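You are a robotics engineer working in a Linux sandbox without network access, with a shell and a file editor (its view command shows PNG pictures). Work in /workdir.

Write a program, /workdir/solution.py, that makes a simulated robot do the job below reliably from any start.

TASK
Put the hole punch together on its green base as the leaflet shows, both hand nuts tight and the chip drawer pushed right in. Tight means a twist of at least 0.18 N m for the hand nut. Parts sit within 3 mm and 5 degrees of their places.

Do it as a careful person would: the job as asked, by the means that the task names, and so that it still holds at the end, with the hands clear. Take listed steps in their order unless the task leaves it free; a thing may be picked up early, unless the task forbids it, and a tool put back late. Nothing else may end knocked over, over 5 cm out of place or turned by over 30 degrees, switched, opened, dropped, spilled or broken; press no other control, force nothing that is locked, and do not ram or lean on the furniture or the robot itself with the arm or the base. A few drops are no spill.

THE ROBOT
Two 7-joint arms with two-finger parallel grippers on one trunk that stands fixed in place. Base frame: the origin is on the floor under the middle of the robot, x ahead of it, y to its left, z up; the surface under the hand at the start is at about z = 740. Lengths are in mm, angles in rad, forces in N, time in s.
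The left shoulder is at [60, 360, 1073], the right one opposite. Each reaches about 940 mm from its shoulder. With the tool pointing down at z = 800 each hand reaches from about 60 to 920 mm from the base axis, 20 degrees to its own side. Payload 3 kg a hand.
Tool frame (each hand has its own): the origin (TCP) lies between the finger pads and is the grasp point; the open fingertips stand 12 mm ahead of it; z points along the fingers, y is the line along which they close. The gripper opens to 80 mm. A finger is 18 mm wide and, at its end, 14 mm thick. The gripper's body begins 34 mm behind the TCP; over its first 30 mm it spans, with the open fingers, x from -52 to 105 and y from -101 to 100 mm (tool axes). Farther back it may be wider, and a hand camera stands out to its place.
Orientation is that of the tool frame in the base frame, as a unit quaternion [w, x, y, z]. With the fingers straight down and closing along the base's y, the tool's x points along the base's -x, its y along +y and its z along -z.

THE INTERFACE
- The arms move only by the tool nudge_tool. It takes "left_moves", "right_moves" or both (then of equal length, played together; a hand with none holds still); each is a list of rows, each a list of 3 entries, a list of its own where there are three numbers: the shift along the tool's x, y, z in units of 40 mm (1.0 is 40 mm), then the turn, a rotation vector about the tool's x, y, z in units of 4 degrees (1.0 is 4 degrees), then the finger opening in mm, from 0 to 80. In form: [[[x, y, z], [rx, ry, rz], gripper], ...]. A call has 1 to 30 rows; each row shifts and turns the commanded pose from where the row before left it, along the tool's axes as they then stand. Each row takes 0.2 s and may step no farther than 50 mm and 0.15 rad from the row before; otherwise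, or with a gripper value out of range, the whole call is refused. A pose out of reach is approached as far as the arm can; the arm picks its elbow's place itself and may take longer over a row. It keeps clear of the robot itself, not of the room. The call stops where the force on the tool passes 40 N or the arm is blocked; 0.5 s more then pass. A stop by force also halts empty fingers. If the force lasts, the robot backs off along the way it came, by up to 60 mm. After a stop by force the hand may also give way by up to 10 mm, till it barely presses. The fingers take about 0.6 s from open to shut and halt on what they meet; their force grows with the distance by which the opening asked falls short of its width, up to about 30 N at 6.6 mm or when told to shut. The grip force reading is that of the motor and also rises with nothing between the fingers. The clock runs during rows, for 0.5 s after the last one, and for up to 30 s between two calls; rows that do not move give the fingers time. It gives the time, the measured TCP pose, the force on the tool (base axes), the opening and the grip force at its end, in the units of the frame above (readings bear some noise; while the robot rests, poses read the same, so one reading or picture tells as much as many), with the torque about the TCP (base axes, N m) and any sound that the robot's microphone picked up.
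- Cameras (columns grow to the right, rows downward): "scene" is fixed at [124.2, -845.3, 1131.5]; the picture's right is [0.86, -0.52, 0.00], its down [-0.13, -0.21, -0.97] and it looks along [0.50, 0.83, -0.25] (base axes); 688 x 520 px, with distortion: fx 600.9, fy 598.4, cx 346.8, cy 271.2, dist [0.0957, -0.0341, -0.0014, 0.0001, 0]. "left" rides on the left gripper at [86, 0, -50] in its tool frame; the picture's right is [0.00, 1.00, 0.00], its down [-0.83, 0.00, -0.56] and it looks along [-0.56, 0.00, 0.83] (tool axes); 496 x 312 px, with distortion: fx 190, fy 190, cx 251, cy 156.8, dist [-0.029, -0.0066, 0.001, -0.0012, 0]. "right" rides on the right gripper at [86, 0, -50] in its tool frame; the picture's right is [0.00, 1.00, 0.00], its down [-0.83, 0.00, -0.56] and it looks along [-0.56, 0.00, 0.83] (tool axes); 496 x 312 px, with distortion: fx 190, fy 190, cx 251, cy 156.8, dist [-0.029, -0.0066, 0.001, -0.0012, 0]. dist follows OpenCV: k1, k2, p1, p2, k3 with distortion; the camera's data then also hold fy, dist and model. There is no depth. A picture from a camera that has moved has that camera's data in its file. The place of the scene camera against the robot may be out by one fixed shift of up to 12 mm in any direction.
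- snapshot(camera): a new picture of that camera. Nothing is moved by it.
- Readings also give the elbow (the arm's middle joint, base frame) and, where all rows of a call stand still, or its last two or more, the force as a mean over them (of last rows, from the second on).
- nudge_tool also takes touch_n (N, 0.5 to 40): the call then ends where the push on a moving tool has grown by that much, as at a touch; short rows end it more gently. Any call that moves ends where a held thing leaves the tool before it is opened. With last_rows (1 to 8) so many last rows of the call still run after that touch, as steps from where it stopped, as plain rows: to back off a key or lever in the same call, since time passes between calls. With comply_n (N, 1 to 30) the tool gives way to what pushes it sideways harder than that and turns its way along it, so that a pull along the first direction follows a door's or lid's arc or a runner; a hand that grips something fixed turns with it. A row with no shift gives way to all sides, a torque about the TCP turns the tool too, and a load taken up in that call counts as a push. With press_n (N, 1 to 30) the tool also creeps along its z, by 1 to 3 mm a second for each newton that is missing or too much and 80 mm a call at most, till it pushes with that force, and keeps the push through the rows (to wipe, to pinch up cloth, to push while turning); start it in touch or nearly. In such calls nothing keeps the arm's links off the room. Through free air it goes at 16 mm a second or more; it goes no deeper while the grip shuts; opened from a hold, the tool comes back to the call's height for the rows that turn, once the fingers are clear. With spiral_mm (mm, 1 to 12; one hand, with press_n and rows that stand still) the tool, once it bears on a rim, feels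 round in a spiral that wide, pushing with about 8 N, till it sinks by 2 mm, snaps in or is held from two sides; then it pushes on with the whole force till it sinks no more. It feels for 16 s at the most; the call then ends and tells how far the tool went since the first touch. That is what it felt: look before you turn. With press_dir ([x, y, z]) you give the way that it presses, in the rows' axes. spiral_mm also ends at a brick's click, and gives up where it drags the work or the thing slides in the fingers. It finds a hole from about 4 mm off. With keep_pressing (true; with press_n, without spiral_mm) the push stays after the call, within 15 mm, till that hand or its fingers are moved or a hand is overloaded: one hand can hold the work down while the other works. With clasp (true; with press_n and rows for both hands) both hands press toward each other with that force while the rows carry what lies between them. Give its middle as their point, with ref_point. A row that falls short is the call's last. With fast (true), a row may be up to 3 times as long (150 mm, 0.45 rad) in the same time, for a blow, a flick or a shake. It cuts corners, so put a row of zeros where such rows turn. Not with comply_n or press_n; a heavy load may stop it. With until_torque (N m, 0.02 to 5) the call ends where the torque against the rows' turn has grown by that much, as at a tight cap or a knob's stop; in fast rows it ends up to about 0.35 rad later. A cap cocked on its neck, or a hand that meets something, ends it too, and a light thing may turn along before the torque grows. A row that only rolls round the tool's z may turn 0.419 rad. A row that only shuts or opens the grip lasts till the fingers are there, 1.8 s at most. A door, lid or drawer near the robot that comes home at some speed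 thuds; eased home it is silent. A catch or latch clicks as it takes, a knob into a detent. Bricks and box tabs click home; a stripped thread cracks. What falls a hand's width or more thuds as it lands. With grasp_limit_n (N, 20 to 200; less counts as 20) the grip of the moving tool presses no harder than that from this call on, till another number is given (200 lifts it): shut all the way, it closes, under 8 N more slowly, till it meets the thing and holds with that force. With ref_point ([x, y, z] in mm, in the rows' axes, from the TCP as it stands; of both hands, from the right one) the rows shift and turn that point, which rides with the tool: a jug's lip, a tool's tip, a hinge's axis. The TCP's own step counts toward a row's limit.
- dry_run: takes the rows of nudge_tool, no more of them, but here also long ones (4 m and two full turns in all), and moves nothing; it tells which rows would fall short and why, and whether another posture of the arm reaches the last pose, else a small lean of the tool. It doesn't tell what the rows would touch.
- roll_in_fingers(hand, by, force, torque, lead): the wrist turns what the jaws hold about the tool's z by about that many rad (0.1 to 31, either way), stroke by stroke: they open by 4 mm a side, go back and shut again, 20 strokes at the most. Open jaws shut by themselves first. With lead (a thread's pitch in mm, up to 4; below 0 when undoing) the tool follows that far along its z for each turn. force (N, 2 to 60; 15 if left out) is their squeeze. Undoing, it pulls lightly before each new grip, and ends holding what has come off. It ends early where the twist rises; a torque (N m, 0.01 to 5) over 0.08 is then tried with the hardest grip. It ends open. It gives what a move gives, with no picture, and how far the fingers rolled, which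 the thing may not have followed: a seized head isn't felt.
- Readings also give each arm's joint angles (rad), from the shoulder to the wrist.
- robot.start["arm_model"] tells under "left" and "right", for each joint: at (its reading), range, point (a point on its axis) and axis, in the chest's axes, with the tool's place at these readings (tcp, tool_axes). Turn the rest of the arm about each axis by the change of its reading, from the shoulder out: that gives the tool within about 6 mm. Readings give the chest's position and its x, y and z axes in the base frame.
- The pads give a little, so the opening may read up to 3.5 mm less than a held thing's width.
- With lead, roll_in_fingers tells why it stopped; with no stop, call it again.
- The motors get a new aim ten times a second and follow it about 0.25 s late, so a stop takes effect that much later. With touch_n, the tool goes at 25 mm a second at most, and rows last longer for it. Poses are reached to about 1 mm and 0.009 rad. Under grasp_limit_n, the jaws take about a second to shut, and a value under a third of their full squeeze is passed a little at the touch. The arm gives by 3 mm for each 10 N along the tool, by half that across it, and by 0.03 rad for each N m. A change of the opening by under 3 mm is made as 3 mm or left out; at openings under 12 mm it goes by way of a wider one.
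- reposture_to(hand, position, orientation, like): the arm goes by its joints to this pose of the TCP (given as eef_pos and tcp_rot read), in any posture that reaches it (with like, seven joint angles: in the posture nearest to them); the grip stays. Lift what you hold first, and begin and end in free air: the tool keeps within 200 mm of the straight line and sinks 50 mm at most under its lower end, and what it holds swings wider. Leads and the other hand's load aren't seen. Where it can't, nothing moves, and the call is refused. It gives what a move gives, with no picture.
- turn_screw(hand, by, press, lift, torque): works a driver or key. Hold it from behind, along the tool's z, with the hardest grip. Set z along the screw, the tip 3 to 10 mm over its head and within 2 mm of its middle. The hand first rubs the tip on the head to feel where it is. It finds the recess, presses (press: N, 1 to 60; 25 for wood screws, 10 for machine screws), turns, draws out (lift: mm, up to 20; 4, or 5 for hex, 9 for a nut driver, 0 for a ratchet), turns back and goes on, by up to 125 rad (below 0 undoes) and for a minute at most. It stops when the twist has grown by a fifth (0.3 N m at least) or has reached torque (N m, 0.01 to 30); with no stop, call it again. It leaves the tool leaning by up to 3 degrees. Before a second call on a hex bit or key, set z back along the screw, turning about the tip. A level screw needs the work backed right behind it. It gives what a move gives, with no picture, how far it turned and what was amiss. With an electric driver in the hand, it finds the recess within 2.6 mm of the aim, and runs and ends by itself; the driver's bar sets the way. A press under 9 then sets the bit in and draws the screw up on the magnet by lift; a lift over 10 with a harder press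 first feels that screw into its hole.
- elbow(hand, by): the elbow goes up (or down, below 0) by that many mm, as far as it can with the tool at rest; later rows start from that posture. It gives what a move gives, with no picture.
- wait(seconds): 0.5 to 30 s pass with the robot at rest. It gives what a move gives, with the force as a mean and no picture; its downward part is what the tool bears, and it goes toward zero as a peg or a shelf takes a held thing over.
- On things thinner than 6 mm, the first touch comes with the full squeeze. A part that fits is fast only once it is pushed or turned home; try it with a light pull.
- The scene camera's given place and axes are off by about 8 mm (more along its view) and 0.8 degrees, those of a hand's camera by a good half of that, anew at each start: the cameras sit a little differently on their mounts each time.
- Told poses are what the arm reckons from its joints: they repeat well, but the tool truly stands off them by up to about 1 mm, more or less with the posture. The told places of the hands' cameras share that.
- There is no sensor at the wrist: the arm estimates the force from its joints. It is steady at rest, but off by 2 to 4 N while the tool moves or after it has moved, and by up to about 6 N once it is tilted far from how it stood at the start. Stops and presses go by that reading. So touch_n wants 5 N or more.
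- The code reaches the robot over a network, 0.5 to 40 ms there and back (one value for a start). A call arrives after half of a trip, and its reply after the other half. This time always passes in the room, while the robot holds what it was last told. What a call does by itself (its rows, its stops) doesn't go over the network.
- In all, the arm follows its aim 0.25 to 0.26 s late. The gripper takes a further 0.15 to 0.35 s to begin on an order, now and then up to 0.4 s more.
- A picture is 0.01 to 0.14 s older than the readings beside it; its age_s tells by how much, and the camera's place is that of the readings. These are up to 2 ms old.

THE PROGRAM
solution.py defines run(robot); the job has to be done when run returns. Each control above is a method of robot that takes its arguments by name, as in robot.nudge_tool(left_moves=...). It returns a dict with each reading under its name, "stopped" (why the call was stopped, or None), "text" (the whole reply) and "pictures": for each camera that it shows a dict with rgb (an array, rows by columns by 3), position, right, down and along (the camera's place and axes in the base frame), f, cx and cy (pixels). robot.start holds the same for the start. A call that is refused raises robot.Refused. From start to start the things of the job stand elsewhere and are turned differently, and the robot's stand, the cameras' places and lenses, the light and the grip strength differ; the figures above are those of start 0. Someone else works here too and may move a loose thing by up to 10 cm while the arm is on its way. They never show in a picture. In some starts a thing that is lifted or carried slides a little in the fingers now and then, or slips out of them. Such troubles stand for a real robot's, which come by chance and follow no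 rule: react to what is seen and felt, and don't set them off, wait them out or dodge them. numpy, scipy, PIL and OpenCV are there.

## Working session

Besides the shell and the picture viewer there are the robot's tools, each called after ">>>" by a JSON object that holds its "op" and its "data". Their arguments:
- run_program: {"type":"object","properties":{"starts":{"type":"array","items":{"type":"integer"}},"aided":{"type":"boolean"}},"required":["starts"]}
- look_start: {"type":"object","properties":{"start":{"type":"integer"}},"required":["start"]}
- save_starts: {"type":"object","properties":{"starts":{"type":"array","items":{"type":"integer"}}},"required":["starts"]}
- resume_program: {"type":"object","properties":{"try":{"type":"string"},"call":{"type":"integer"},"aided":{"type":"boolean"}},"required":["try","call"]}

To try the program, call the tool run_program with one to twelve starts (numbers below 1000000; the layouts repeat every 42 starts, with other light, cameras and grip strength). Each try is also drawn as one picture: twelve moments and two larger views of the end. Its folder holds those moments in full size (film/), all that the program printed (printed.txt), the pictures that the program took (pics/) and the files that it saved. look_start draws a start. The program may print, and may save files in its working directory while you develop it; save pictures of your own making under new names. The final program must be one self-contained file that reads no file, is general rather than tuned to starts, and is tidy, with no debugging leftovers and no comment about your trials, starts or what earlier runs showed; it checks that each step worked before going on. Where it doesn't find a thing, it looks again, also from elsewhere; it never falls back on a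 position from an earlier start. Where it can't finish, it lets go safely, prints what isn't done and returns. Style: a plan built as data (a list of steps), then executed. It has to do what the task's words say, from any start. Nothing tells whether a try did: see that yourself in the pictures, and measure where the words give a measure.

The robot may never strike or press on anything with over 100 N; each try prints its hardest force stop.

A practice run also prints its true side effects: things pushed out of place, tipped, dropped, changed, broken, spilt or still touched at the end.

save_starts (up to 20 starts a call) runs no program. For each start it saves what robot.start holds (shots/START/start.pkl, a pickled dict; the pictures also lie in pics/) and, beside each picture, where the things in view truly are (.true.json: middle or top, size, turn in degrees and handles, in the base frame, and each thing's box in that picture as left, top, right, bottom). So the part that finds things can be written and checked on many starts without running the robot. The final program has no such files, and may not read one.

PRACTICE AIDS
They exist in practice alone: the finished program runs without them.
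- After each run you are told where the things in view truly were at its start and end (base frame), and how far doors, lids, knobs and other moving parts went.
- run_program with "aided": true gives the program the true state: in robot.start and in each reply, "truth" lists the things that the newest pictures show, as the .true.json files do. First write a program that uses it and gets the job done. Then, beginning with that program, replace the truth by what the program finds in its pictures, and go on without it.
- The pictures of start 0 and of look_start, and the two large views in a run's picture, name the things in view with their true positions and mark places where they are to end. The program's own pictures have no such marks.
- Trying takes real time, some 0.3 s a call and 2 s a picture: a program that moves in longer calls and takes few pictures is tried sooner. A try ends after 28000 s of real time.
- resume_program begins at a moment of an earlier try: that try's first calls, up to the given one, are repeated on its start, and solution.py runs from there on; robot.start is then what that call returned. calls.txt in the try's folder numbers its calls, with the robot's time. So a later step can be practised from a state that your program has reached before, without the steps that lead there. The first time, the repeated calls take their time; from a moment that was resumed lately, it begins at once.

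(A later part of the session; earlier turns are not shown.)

>>> {"op": "run_program", "data": {"starts": [0,1,3,4,5,7,8,27,29,41], "aided": true}}

```text
start 0: the program ran to its end; ended at 1845 s after 772 calls; force stops 0; side effects: none; picture: runs/033_start0/film.png
truly, at the start (base frame, mm): die plate middle [673.0, 255.0, 751.0], turned -4.0 degrees; guide block middle [654.0, 386.0, 781.0], turned 42.0 degrees; brass spacer middle [614.0, -161.0, 758.0], turned -90.0 degrees; brass spacer middle [658.0, -161.0, 758.0], turned -90.0 degrees; return spring middle [501.0, -85.0, 753.0], turned 124.0 degrees; punch pin middle [510.0, -4.0, 745.0], turned -114.0 degrees; return spring middle [801.0, -190.0, 753.0], turned 37.0 degrees; punch pin middle [752.0, 174.0, 745.0], turned 28.0 degrees; return spring middle [768.0, 191.0, 753.0], turned 27.0 degrees; punch pin middle [437.0, -35.0, 745.0], turned 93.0 degrees; return spring middle [544.0, -119.0, 753.0], turned 23.0 degrees; press bar middle [541.0, 89.0, 759.0], turned 10.0 degrees; chip drawer middle [799.0, -329.0, 748.0], turned -6.0 degrees; hand nut middle [763.0, -173.0, 756.0], turned -101.0 degrees; hand nut middle [801.0, -56.0, 748.0], turned -105.0 degrees; slat rest middle [676.0, 293.0, 744.0], turned -4.0 degrees
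truly, at the end (base frame, mm): die plate middle [680.0, 100.0, 771.0], turned -90.0 degrees; guide block middle [681.0, 100.0, 814.0], turned -90.0 degrees; return spring middle [671.0, 117.0, 806.0], turned 22.0 degrees; punch pin middle [510.0, -4.0, 745.0], turned -114.0 degrees; return spring middle [669.0, 58.0, 806.0], turned 101.0 degrees; punch pin middle [670.0, 116.0, 804.0], turned 148.0 degrees; return spring middle [670.0, 85.0, 806.0], turned 10.0 degrees; punch pin middle [668.0, 63.0, 813.0], turned 124.0 degrees; return spring middle [671.0, 148.0, 806.0], turned -7.0 degrees; punch pin middle [670.0, 86.0, 804.0], turned 15.0 degrees; press bar middle [541.0, 89.0, 759.0], turned 10.0 degrees; chip drawer middle [799.0, -329.0, 748.0], turned -6.0 degrees; hand nut middle [692.0, 22.0, 805.0], turned -105.0 degrees; hand nut middle [692.0, 178.0, 805.0], turned -108.0 degrees; brass letter middle [585.0, 495.0, 760.0], turned -90.0 degrees; brass letter middle [585.0, 555.0, 760.0], turned -88.0 degrees
Not done, because no spring was found in a place where it can be taken: put a pin through each spring; slip the press bar over the posts; start the chip drawer in its slot; push the chip drawer right in

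start 1: the program ran to its end; ended at 1180 s after 533 calls; force stops 0; side effects: none; picture: runs/033_start1/film.png
truly, at the start (base frame, mm): die plate middle [708.0, 247.0, 751.0], turned 1.0 degrees; guide block middle [665.0, 410.0, 775.0], turned -178.0 degrees; brass spacer middle [614.0, -161.0, 758.0], turned -90.0 degrees; brass spacer middle [658.0, -161.0, 758.0], turned -90.0 degrees; return spring middle [420.0, -64.0, 753.0], turned -170.0 degrees; punch pin middle [482.0, 13.0, 745.0], turned -14.0 degrees; return spring middle [412.0, -168.0, 753.0], turned -26.0 degrees; punch pin middle [777.0, -366.0, 745.0], turned 24.0 degrees; return spring middle [661.0, -284.0, 753.0], turned 166.0 degrees; punch pin middle [757.0, 40.0, 745.0], turned -85.0 degrees; return spring middle [533.0, -126.0, 753.0], turned -3.0 degrees; punch pin middle [795.0, -19.0, 745.0], turned -25.0 degrees; press bar middle [577.0, 127.0, 759.0], turned -100.0 degrees; chip drawer middle [496.0, -327.0, 748.0], turned -126.0 degrees; hand nut middle [657.0, -228.0, 748.0], turned -113.0 degrees; hand nut middle [895.0, -233.0, 748.0], turned -149.0 degrees
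truly, at the end (base frame, mm): die plate middle [680.0, 100.0, 771.0], turned -90.0 degrees; guide block middle [680.0, 99.0, 814.0], turned -90.0 degrees; return spring middle [670.0, 84.0, 806.0], turned 158.0 degrees; punch pin middle [669.0, 147.0, 803.0], turned 16.0 degrees; return spring middle [670.0, 147.0, 806.0], turned 143.0 degrees; punch pin middle [670.0, 52.0, 803.0], turned 60.0 degrees; return spring middle [670.0, 116.0, 806.0], turned 121.0 degrees; punch pin middle [670.0, 84.0, 803.0], turned -15.0 degrees; return spring middle [670.0, 52.0, 806.0], turned 55.0 degrees; punch pin middle [670.0, 116.0, 803.0], turned 151.0 degrees; press bar middle [676.0, 100.0, 847.0], turned -90.0 degrees; chip drawer middle [658.0, 100.0, 750.0], turned -90.0 degrees; hand nut middle [692.0, 22.0, 805.0], turned -115.0 degrees; hand nut middle [692.0, 178.0, 805.0], turned -125.0 degrees; brass letter middle [585.0, 495.0, 760.0], turned -90.0 degrees; brass letter middle [585.0, 555.0, 760.0], turned -88.0 degrees

start 3: the program ran to its end; ended at 1957 s after 742 calls; force stops 0; side effects: none; picture: runs/033_start3/film.png
truly, at the start (base frame, mm): die plate middle [567.0, 253.0, 751.0], turned 3.0 degrees; guide block middle [535.0, 372.0, 781.0], turned 38.0 degrees; brass spacer middle [566.0, -160.0, 758.0], turned -91.0 degrees; brass spacer middle [610.0, -161.0, 758.0], turned -91.0 degrees; return spring middle [539.0, 180.0, 753.0], turned 25.0 degrees; punch pin middle [481.0, -7.0, 745.0], turned 68.0 degrees; return spring middle [493.0, 56.0, 753.0], turned -122.0 degrees; punch pin middle [777.0, -241.0, 745.0], turned 58.0 degrees; return spring middle [786.0, -186.0, 753.0], turned -164.0 degrees; punch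 pin middle [559.0, 43.0, 745.0], turned 143.0 degrees; return spring middle [683.0, 188.0, 753.0], turned 22.0 degrees; punch pin middle [589.0, -112.0, 753.0], turned -23.0 degrees; press bar middle [718.0, 42.0, 759.0], turned 82.0 degrees; chip drawer middle [613.0, -313.0, 748.0], turned 138.0 degrees; hand nut middle [654.0, -162.0, 756.0], turned -91.0 degrees; hand nut middle [854.0, -175.0, 748.0], turned -35.0 degrees
truly, at the end (base frame, mm): die plate middle [630.0, 100.0, 771.0], turned -90.0 degrees; guide block middle [630.0, 100.0, 814.0], turned -90.0 degrees; return spring middle [620.0, 116.0, 806.0], turned -124.0 degrees; punch pin middle [620.0, 115.0, 803.0], turned 135.0 degrees; return spring middle [620.0, 84.0, 806.0], turned -107.0 degrees; punch pin middle [620.0, 83.0, 803.0], turned -45.0 degrees; return spring middle [620.0, 148.0, 806.0], turned -60.0 degrees; punch pin middle [620.0, 148.0, 803.0], turned -165.0 degrees; return spring middle [621.0, 52.0, 806.0], turned 82.0 degrees; punch pin middle [620.0, 52.0, 803.0], turned 101.0 degrees; press bar middle [627.0, 100.0, 847.0], turned -90.0 degrees; chip drawer middle [608.0, 100.0, 750.0], turned -90.0 degrees; hand nut middle [642.0, 22.0, 805.0], turned -107.0 degrees; hand nut middle [642.0, 178.0, 805.0], turned -51.0 degrees; brass letter middle [535.0, 495.0, 760.0], turned -90.0 degrees; brass letter middle [588.0, 495.0, 760.0], turned 2.0 degrees

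start 4: the program ran to its end; ended at 1076 s after 497 calls; force stops 0; side effects: none; picture: runs/033_start4/film.png
truly, at the start (base frame, mm): die plate middle [747.0, 98.0, 751.0], turned 1.0 degrees; guide block middle [753.0, 232.0, 780.0], turned -156.0 degrees; brass spacer middle [664.0, -311.0, 758.0], turned -90.0 degrees; brass spacer middle [708.0, -311.0, 758.0], turned -90.0 degrees; return spring middle [650.0, -34.0, 753.0], turned 56.0 degrees; punch pin middle [513.0, -263.0, 745.0], turned -57.0 degrees; return spring middle [788.0, -363.0, 753.0], turned 97.0 degrees; punch pin middle [486.0, -158.0, 745.0], turned -103.0 degrees; return spring middle [597.0, -31.0, 753.0], turned 115.0 degrees; punch pin middle [870.0, -366.0, 745.0], turned -154.0 degrees; return spring middle [610.0, -260.0, 753.0], turned 10.0 degrees; punch pin middle [681.0, 44.0, 764.0], turned 173.0 degrees; press bar middle [828.0, -113.0, 759.0], turned 57.0 degrees; chip drawer middle [664.0, -445.0, 748.0], turned -112.0 degrees; hand nut middle [752.0, -311.0, 756.0], turned -90.0 degrees; hand nut middle [876.0, -268.0, 748.0], turned 43.0 degrees
truly, at the end (base frame, mm): die plate middle [730.0, -50.0, 771.0], turned -90.0 degrees; guide block middle [730.0, -50.0, 814.0], turned -90.0 degrees; brass spacer middle [742.0, 27.0, 776.0], turned -141.0 degrees; brass spacer middle [742.0, -128.0, 776.0], turned -118.0 degrees; return spring middle [720.0, -66.0, 806.0], turned 130.0 degrees; punch pin middle [721.0, -2.0, 803.0], turned 22.0 degrees; return spring middle [721.0, -33.0, 806.0], turned 106.0 degrees; punch pin middle [720.0, -66.0, 803.0], turned 0.0 degrees; return spring middle [720.0, -98.0, 806.0], turned 148.0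 degrees; punch pin middle [720.0, -98.0, 803.0], turned -179.0 degrees; return spring middle [721.0, -2.0, 806.0], turned 100.0 degrees; punch pin middle [721.0, -34.0, 803.0], turned 117.0 degrees; press bar middle [727.0, -50.0, 847.0], turned -90.0 degrees; chip drawer middle [708.0, -51.0, 750.0], turned -90.0 degrees; hand nut middle [742.0, -128.0, 805.0], turned -60.0 degrees; hand nut middle [742.0, 28.0, 805.0], turned 60.0 degrees

start 5: the program ran to its end; ended at 1373 s after 607 calls; force stops 0; side effects: none; picture: runs/033_start5/film.png
truly, at the start (base frame, mm): die plate middle [689.0, 235.0, 751.0], turned -28.0 degrees; guide block middle [484.0, 269.0, 775.0], turned -146.0 degrees; brass spacer middle [600.0, -218.0, 758.0], turned -87.0 degrees; brass spacer middle [644.0, -215.0, 758.0], turned -87.0 degrees; return spring middle [505.0, -55.0, 753.0], turned -23.0 degrees; punch pin middle [522.0, -260.0, 745.0], turned -21.0 degrees; return spring middle [624.0, -60.0, 753.0], turned 167.0 degrees; punch pin middle [764.0, 36.0, 745.0], turned 5.0 degrees; return spring middle [790.0, 50.0, 753.0], turned 55.0 degrees; punch pin middle [792.0, -85.0, 745.0], turned 137.0 degrees; return spring middle [732.0, 146.0, 753.0], turned 59.0 degrees; punch pin middle [805.0, -185.0, 745.0], turned -30.0 degrees; press bar middle [539.0, 98.0, 759.0], turned -103.0 degrees; chip drawer middle [542.0, -409.0, 748.0], turned 9.0 degrees; hand nut middle [717.0, -332.0, 748.0], turned 114.0 degrees; hand nut middle [809.0, -285.0, 748.0], turned -57.0 degrees
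truly, at the end (base frame, mm): die plate middle [680.0, 50.0, 771.0], turned -90.0 degrees; guide block middle [680.0, 49.0, 814.0], turned -90.0 degrees; return spring middle [669.0, 33.0, 806.0], turned 98.0 degrees; punch pin middle [670.0, 98.0, 803.0], turned 62.0 degrees; return spring middle [670.0, 2.0, 806.0], turned 102.0 degrees; punch pin middle [670.0, 33.0, 803.0], turned 153.0 degrees; return spring middle [670.0, 97.0, 806.0], turned -175.0 degrees; punch pin middle [670.0, 2.0, 803.0], turned -165.0 degrees; return spring middle [670.0, 65.0, 806.0], turned -66.0 degrees; punch pin middle [670.0, 65.0, 803.0], turned 119.0 degrees; press bar middle [676.0, 49.0, 847.0], turned -90.0 degrees; chip drawer middle [658.0, 50.0, 750.0], turned -90.0 degrees; hand nut middle [692.0, 128.0, 805.0], turned -17.0 degrees; hand nut middle [692.0, -28.0, 805.0], turned -68.0 degrees; brass letter middle [585.0, 505.0, 760.0], turned -88.0 degrees; brass letter middle [585.0, 445.0, 760.0], turned -90.0 degrees

start 7: the program ran to its end; ended at 1121 s after 509 calls; force stops 0; side effects: none; picture: runs/033_start7/film.png
truly, at the start (base frame, mm): die plate middle [632.0, 366.0, 751.0], turned -17.0 degrees; guide block middle [654.0, 439.0, 783.0], turned -17.0 degrees; brass spacer middle [564.0, -112.0, 758.0], turned -89.0 degrees; brass spacer middle [608.0, -111.0, 758.0], turned -89.0 degrees; return spring middle [424.0, -16.0, 753.0], turned -81.0 degrees; punch pin middle [411.0, 97.0, 745.0], turned -147.0 degrees; return spring middle [471.0, -31.0, 753.0], turned 93.0 degrees; punch pin middle [557.0, 71.0, 745.0], turned -19.0 degrees; return spring middle [690.0, 60.0, 753.0], turned 29.0 degrees; punch pin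 middle [790.0, -136.0, 745.0], turned -32.0 degrees; return spring middle [428.0, -173.0, 753.0], turned 131.0 degrees; punch pin middle [503.0, 223.0, 745.0], turned -169.0 degrees; press bar middle [748.0, 228.0, 759.0], turned 94.0 degrees; chip drawer middle [739.0, -280.0, 748.0], turned 150.0 degrees; hand nut middle [651.0, -110.0, 756.0], turned -89.0 degrees; hand nut middle [749.0, 5.0, 748.0], turned 114.0 degrees
truly, at the end (base frame, mm): die plate middle [630.0, 150.0, 771.0], turned -90.0 degrees; guide block middle [631.0, 151.0, 814.0], turned -90.0 degrees; return spring middle [621.0, 167.0, 806.0], turned -39.0 degrees; punch pin middle [620.0, 166.0, 803.0], turned 149.0 degrees; return spring middle [621.0, 134.0, 806.0], turned 155.0 degrees; punch pin middle [621.0, 134.0, 803.0], turned 33.0 degrees; return spring middle [621.0, 199.0, 806.0], turned -34.0 degrees; punch pin middle [621.0, 102.0, 803.0], turned 120.0 degrees; return spring middle [620.0, 102.0, 806.0], turned 9.0 degrees; punch pin middle [620.0, 199.0, 803.0], turned 31.0 degrees; press bar middle [627.0, 151.0, 847.0], turned -90.0 degrees; chip drawer middle [608.0, 150.0, 750.0], turned -90.0 degrees; hand nut middle [642.0, 72.0, 805.0], turned 153.0 degrees; hand nut middle [642.0, 228.0, 805.0], turned 128.0 degrees; brass letter middle [535.0, 545.0, 760.0], turned -90.0 degrees; brass letter middle [535.0, 605.0, 760.0], turned -88.0 degrees

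start 8: the program ran to its end; ended at 1083 s after 494 calls; force stops 0; side effects: none; picture: runs/033_start8/film.png
truly, at the start (base frame, mm): die plate middle [630.0, 193.0, 751.0], turned -2.0 degrees; guide block middle [622.0, 370.0, 775.0], turned -180.0 degrees; brass spacer middle [564.0, -211.0, 758.0], turned -90.0 degrees; brass spacer middle [608.0, -211.0, 758.0], turned -90.0 degrees; return spring middle [769.0, 12.0, 753.0], turned -86.0 degrees; punch pin middle [529.0, 53.0, 745.0], turned -35.0 degrees; return spring middle [752.0, -96.0, 753.0], turned -84.0 degrees; punch pin middle [508.0, -43.0, 745.0], turned -14.0 degrees; return spring middle [742.0, -236.0, 753.0], turned 62.0 degrees; punch pin middle [743.0, -151.0, 745.0], turned 152.0 degrees; return spring middle [755.0, 110.0, 753.0], turned -15.0 degrees; punch pin middle [452.0, -205.0, 745.0], turned -90.0 degrees; press bar middle [720.0, 22.0, 759.0], turned -92.0 degrees; chip drawer middle [511.0, -375.0, 748.0], turned 38.0 degrees; hand nut middle [641.0, -299.0, 748.0], turned -53.0 degrees; hand nut middle [788.0, -264.0, 748.0], turned 71.0 degrees
truly, at the end (base frame, mm): die plate middle [630.0, 50.0, 771.0], turned -90.0 degrees; guide block middle [630.0, 50.0, 814.0], turned -90.0 degrees; brass spacer middle [642.0, 128.0, 776.0], turned 6.0 degrees; return spring middle [620.0, 97.0, 806.0], turned 50.0 degrees; punch pin middle [620.0, 98.0, 803.0], turned 14.0 degrees; return spring middle [621.0, 34.0, 806.0], turned -69.0 degrees; punch pin middle [620.0, 66.0, 803.0], turned 176.0 degrees; return spring middle [621.0, 2.0, 806.0], turned 132.0 degrees; punch pin middle [621.0, 33.0, 803.0], turned -30.0 degrees; return spring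 middle [620.0, 65.0, 806.0], turned 8.0 degrees; punch pin middle [620.0, 2.0, 803.0], turned -172.0 degrees; press bar middle [627.0, 50.0, 847.0], turned -90.0 degrees; chip drawer middle [608.0, 49.0, 750.0], turned -90.0 degrees; hand nut middle [642.0, 128.0, 805.0], turned 45.0 degrees; hand nut middle [642.0, -28.0, 805.0], turned 75.0 degrees; brass letter middle [588.0, 445.0, 760.0], turned 2.0 degrees

start 27: the program ran to its end; ended at 1132 s after 503 calls; force stops 0; side effects: none; picture: runs/033_start27/film.png
truly, at the start (base frame, mm): die plate middle [589.0, 257.0, 751.0], turned 0.0 degrees; guide block middle [593.0, 383.0, 780.0], turned 158.0 degrees; brass spacer middle [514.0, -161.0, 758.0], turned -90.0 degrees; brass spacer middle [558.0, -161.0, 758.0], turned -90.0 degrees; return spring middle [671.0, 2.0, 753.0], turned -80.0 degrees; punch pin middle [387.0, 51.0, 745.0], turned -134.0 degrees; return spring middle [666.0, -36.0, 753.0], turned -126.0 degrees; punch pin middle [529.0, 162.0, 745.0], turned -172.0 degrees; return spring middle [587.0, -214.0, 753.0], turned 105.0 degrees; punch pin middle [707.0, -170.0, 745.0], turned -171.0 degrees; return spring middle [488.0, 6.0, 753.0], turned -61.0 degrees; punch pin middle [445.0, 121.0, 745.0], turned -69.0 degrees; press bar middle [676.0, 117.0, 759.0], turned -80.0 degrees; chip drawer middle [486.0, -316.0, 748.0], turned -148.0 degrees; hand nut middle [602.0, -161.0, 756.0], turned -90.0 degrees; hand nut middle [637.0, -284.0, 748.0], turned -109.0 degrees
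truly, at the end (base frame, mm): die plate middle [580.0, 99.0, 771.0], turned -90.0 degrees; guide block middle [580.0, 100.0, 814.0], turned -90.0 degrees; return spring middle [570.0, 116.0, 806.0], turned -7.0 degrees; punch pin middle [570.0, 52.0, 803.0], turned 165.0 degrees; return spring middle [571.0, 84.0, 806.0], turned 129.0 degrees; punch pin middle [571.0, 117.0, 804.0], turned -179.0 degrees; return spring middle [570.0, 149.0, 806.0], turned -154.0 degrees; punch pin middle [570.0, 83.0, 804.0], turned 15.0 degrees; return spring middle [570.0, 52.0, 806.0], turned -35.0 degrees; punch pin middle [570.0, 149.0, 804.0], turned 61.0 degrees; press bar middle [577.0, 100.0, 847.0], turned -90.0 degrees; chip drawer middle [558.0, 100.0, 750.0], turned -90.0 degrees; hand nut middle [592.0, 22.0, 805.0], turned -75.0 degrees; hand nut middle [592.0, 178.0, 805.0], turned -155.0 degrees; brass letter middle [538.0, 495.0, 760.0], turned 2.0 degrees; brass letter middle [538.0, 555.0, 760.0], turned -87.0 degrees

start 29: the program ran to its end; ended at 1246 s after 576 calls; force stops 0; side effects: none; picture: runs/033_start29/film.png
truly, at the start (base frame, mm): die plate middle [403.0, 124.0, 751.0], turned -31.0 degrees; guide block middle [451.0, 252.0, 779.0], turned -19.0 degrees; brass spacer middle [566.0, -298.0, 758.0], turned -86.0 degrees; brass spacer middle [610.0, -295.0, 758.0], turned -86.0 degrees; return spring middle [499.0, -75.0, 753.0], turned -60.0 degrees; punch pin middle [643.0, -169.0, 745.0], turned 81.0 degrees; return spring middle [586.0, -403.0, 753.0], turned -43.0 degrees; punch pin middle [652.0, -382.0, 745.0], turned 7.0 degrees; return spring middle [476.0, -220.0, 753.0], turned 92.0 degrees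; punch pin middle [606.0, 80.0, 745.0], turned -108.0 degrees; return spring middle [384.0, -40.0, 753.0], turned 58.0 degrees; punch pin middle [436.0, -64.0, 745.0], turned -89.0 degrees; press bar middle [667.0, -36.0, 759.0], turned -98.0 degrees; chip drawer middle [453.0, -444.0, 748.0], turned 72.0 degrees; hand nut middle [654.0, -292.0, 756.0], turned -86.0 degrees; hand nut middle [716.0, -292.0, 756.0], turned 28.0 degrees
truly, at the end (base frame, mm): die plate middle [580.0, -50.0, 771.0], turned -90.0 degrees; guide block middle [580.0, -50.0, 814.0], turned -90.0 degrees; return spring middle [571.0, -1.0, 806.0], turned -163.0 degrees; punch pin middle [570.0, -98.0, 803.0], turned 45.0 degrees; return spring middle [570.0, -65.0, 806.0], turned -70.0 degrees; punch pin middle [571.0, -33.0, 803.0], turned -164.0 degrees; return spring middle [570.0, -98.0, 806.0], turned 126.0 degrees; punch pin middle [571.0, -1.0, 804.0], turned 63.0 degrees; return spring middle [570.0, -34.0, 806.0], turned 86.0 degrees; punch pin middle [570.0, -66.0, 803.0], turned -1.0 degrees; press bar middle [577.0, -50.0, 847.0], turned -90.0 degrees; chip drawer middle [558.0, -50.0, 750.0], turned -90.0 degrees; hand nut middle [592.0, -128.0, 805.0], turned -139.0 degrees; hand nut middle [592.0, 28.0, 805.0], turned 44.0 degrees; brass letter middle [485.0, 405.0, 760.0], turned -88.0 degrees; brass letter middle [485.0, 345.0, 760.0], turned -90.0 degrees

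start 41: the program ran to its end; ended at 1156 s after 531 calls; force stops 0; side effects: none; picture: runs/033_start41/film.png
truly, at the start (base frame, mm): die plate middle [616.0, 257.0, 751.0], turned 7.0 degrees; guide block middle [552.0, 380.0, 780.0], turned 158.0 degrees; brass spacer middle [613.0, -142.0, 758.0], turned -96.0 degrees; brass spacer middle [656.0, -146.0, 758.0], turned -96.0 degrees; return spring middle [557.0, -74.0, 753.0], turned -125.0 degrees; punch pin middle [757.0, -400.0, 745.0], turned 171.0 degrees; punch pin middle [576.0, 125.0, 745.0], turned -162.0 degrees; return spring middle [517.0, 125.0, 753.0], turned 98.0 degrees; punch pin middle [814.0, -11.0, 745.0], turned 26.0 degrees; return spring middle [587.0, 182.0, 753.0], turned 158.0 degrees; press bar middle [782.0, 113.0, 759.0], turned -94.0 degrees; chip drawer middle [635.0, -247.0, 748.0], turned -2.0 degrees; hand nut middle [700.0, -151.0, 756.0], turned -96.0 degrees; hand nut middle [821.0, -74.0, 748.0], turned -179.0 degrees; parts board middle [683.0, -103.0, 754.0], turned -96.0 degrees; slat rest middle [611.0, 294.0, 744.0], turned 7.0 degrees
truly, at the end (base frame, mm): die plate middle [680.0, 100.0, 771.0], turned -90.0 degrees; guide block middle [680.0, 99.0, 814.0], turned -90.0 degrees; return spring middle [671.0, 51.0, 806.0], turned 97.0 degrees; punch pin middle [670.0, 115.0, 803.0], turned 152.0 degrees; return spring middle [670.0, 116.0, 806.0], turned 7.0 degrees; punch pin middle [671.0, 52.0, 804.0], turned -173.0 degrees; return spring middle [671.0, 148.0, 806.0], turned 51.0 degrees; punch pin middle [670.0, 84.0, 804.0], turned -15.0 degrees; return spring middle [670.0, 83.0, 806.0], turned 158.0 degrees; punch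 pin middle [670.0, 147.0, 803.0], turned 75.0 degrees; press bar middle [677.0, 100.0, 847.0], turned -90.0 degrees; chip drawer middle [658.0, 101.0, 750.0], turned -90.0 degrees; hand nut middle [692.0, 22.0, 805.0], turned -130.0 degrees; hand nut middle [692.0, 178.0, 805.0], turned -169.0 degrees; brass letter middle [585.0, 495.0, 760.0], turned -90.0 degrees; brass letter middle [638.0, 495.0, 760.0], turned 2.0 degrees
```

```bash
cd /workdir && ls && wc -l src/*
```

```text
_sol.py
ba.py
ba0.pkl
ba1.pkl
ba2.py
bias.py
build.sh
c1.py
cal.pkl
cal2.pkl
cal3.pkl
cal4.pkl
cal7.pkl
cal7.py
col.py
colours.pkl
crop.py
det.pkl
det.py
det.txt
dev.py
dims.py
e1.py
e10.py
e11.py
e12.py
e13.py
e14.py
e2.py
e3.py
e4.py
e5.py
e6.py
e7.py
e8.py
e9.py
ed.py
look.py
mont.py
nt.sh
orth.py
pics
pl.py
pl.txt
rec.py
runs
rv.py
scenes
shots
solution.py
src
src_bak5
src_bak6
start0
stuck.py
t.py
t1.py
t2.py
t3.py
t4.py
t5.py
t6.py
t7.py
t8.py
t9.py
truth.pkl
truth.py
v
vis.py
wall.py
x1.py
x2.py
x3.py
x4.py
xlib.py
   20 src/00_head.py
   60 src/10_geometry.py
  188 src/15_solids.py
   95 src/20_arm.py
  137 src/30_camera.py
   94 src/35_hand.py
  139 src/40_fit.py
  208 src/45_find.py
   71 src/50_room.py
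  236 src/55_plan.py
  146 src/60_steps.py
  198 src/70_motion.py
  308 src/80_job.py
 1900 total
```

```bash
cd /workdir && cat nt.sh && wc -l runs/033_start0/notes.txt && grep -n "STEP\|UNFIN\|LOST\|get rid" runs/033_start0/notes.txt | head -80
```

```text
# nt.sh RUN from to [grep -v pattern]
awk -v a=$2 -v b=$3 '$1>=a && $1<=b' runs/$1/notes.txt | grep -vE "stroke|reposture${4:+|$4}" | sed 's/array//g; s/  */ /g' | cut -c1-150
410 runs/033_start0/notes.txt
1:0 STEP find the base and the parts
13:34 STEP lay the die plate over the studs
28:48 STEP drop a spacer on each stud
55:80 STEP move parts away that the punch would shut in
68:102 STEP set the guide block on the spacers
84:117 STEP start a hand nut on each stud
110:146 STEP turn both hand nuts tight
170:279 STEP stand a spring in each counterbore
239:358 STEP put a pin through each spring
251:372 get rid
409:771 UNFINISHED no spring was found in a place where it can be taken
```

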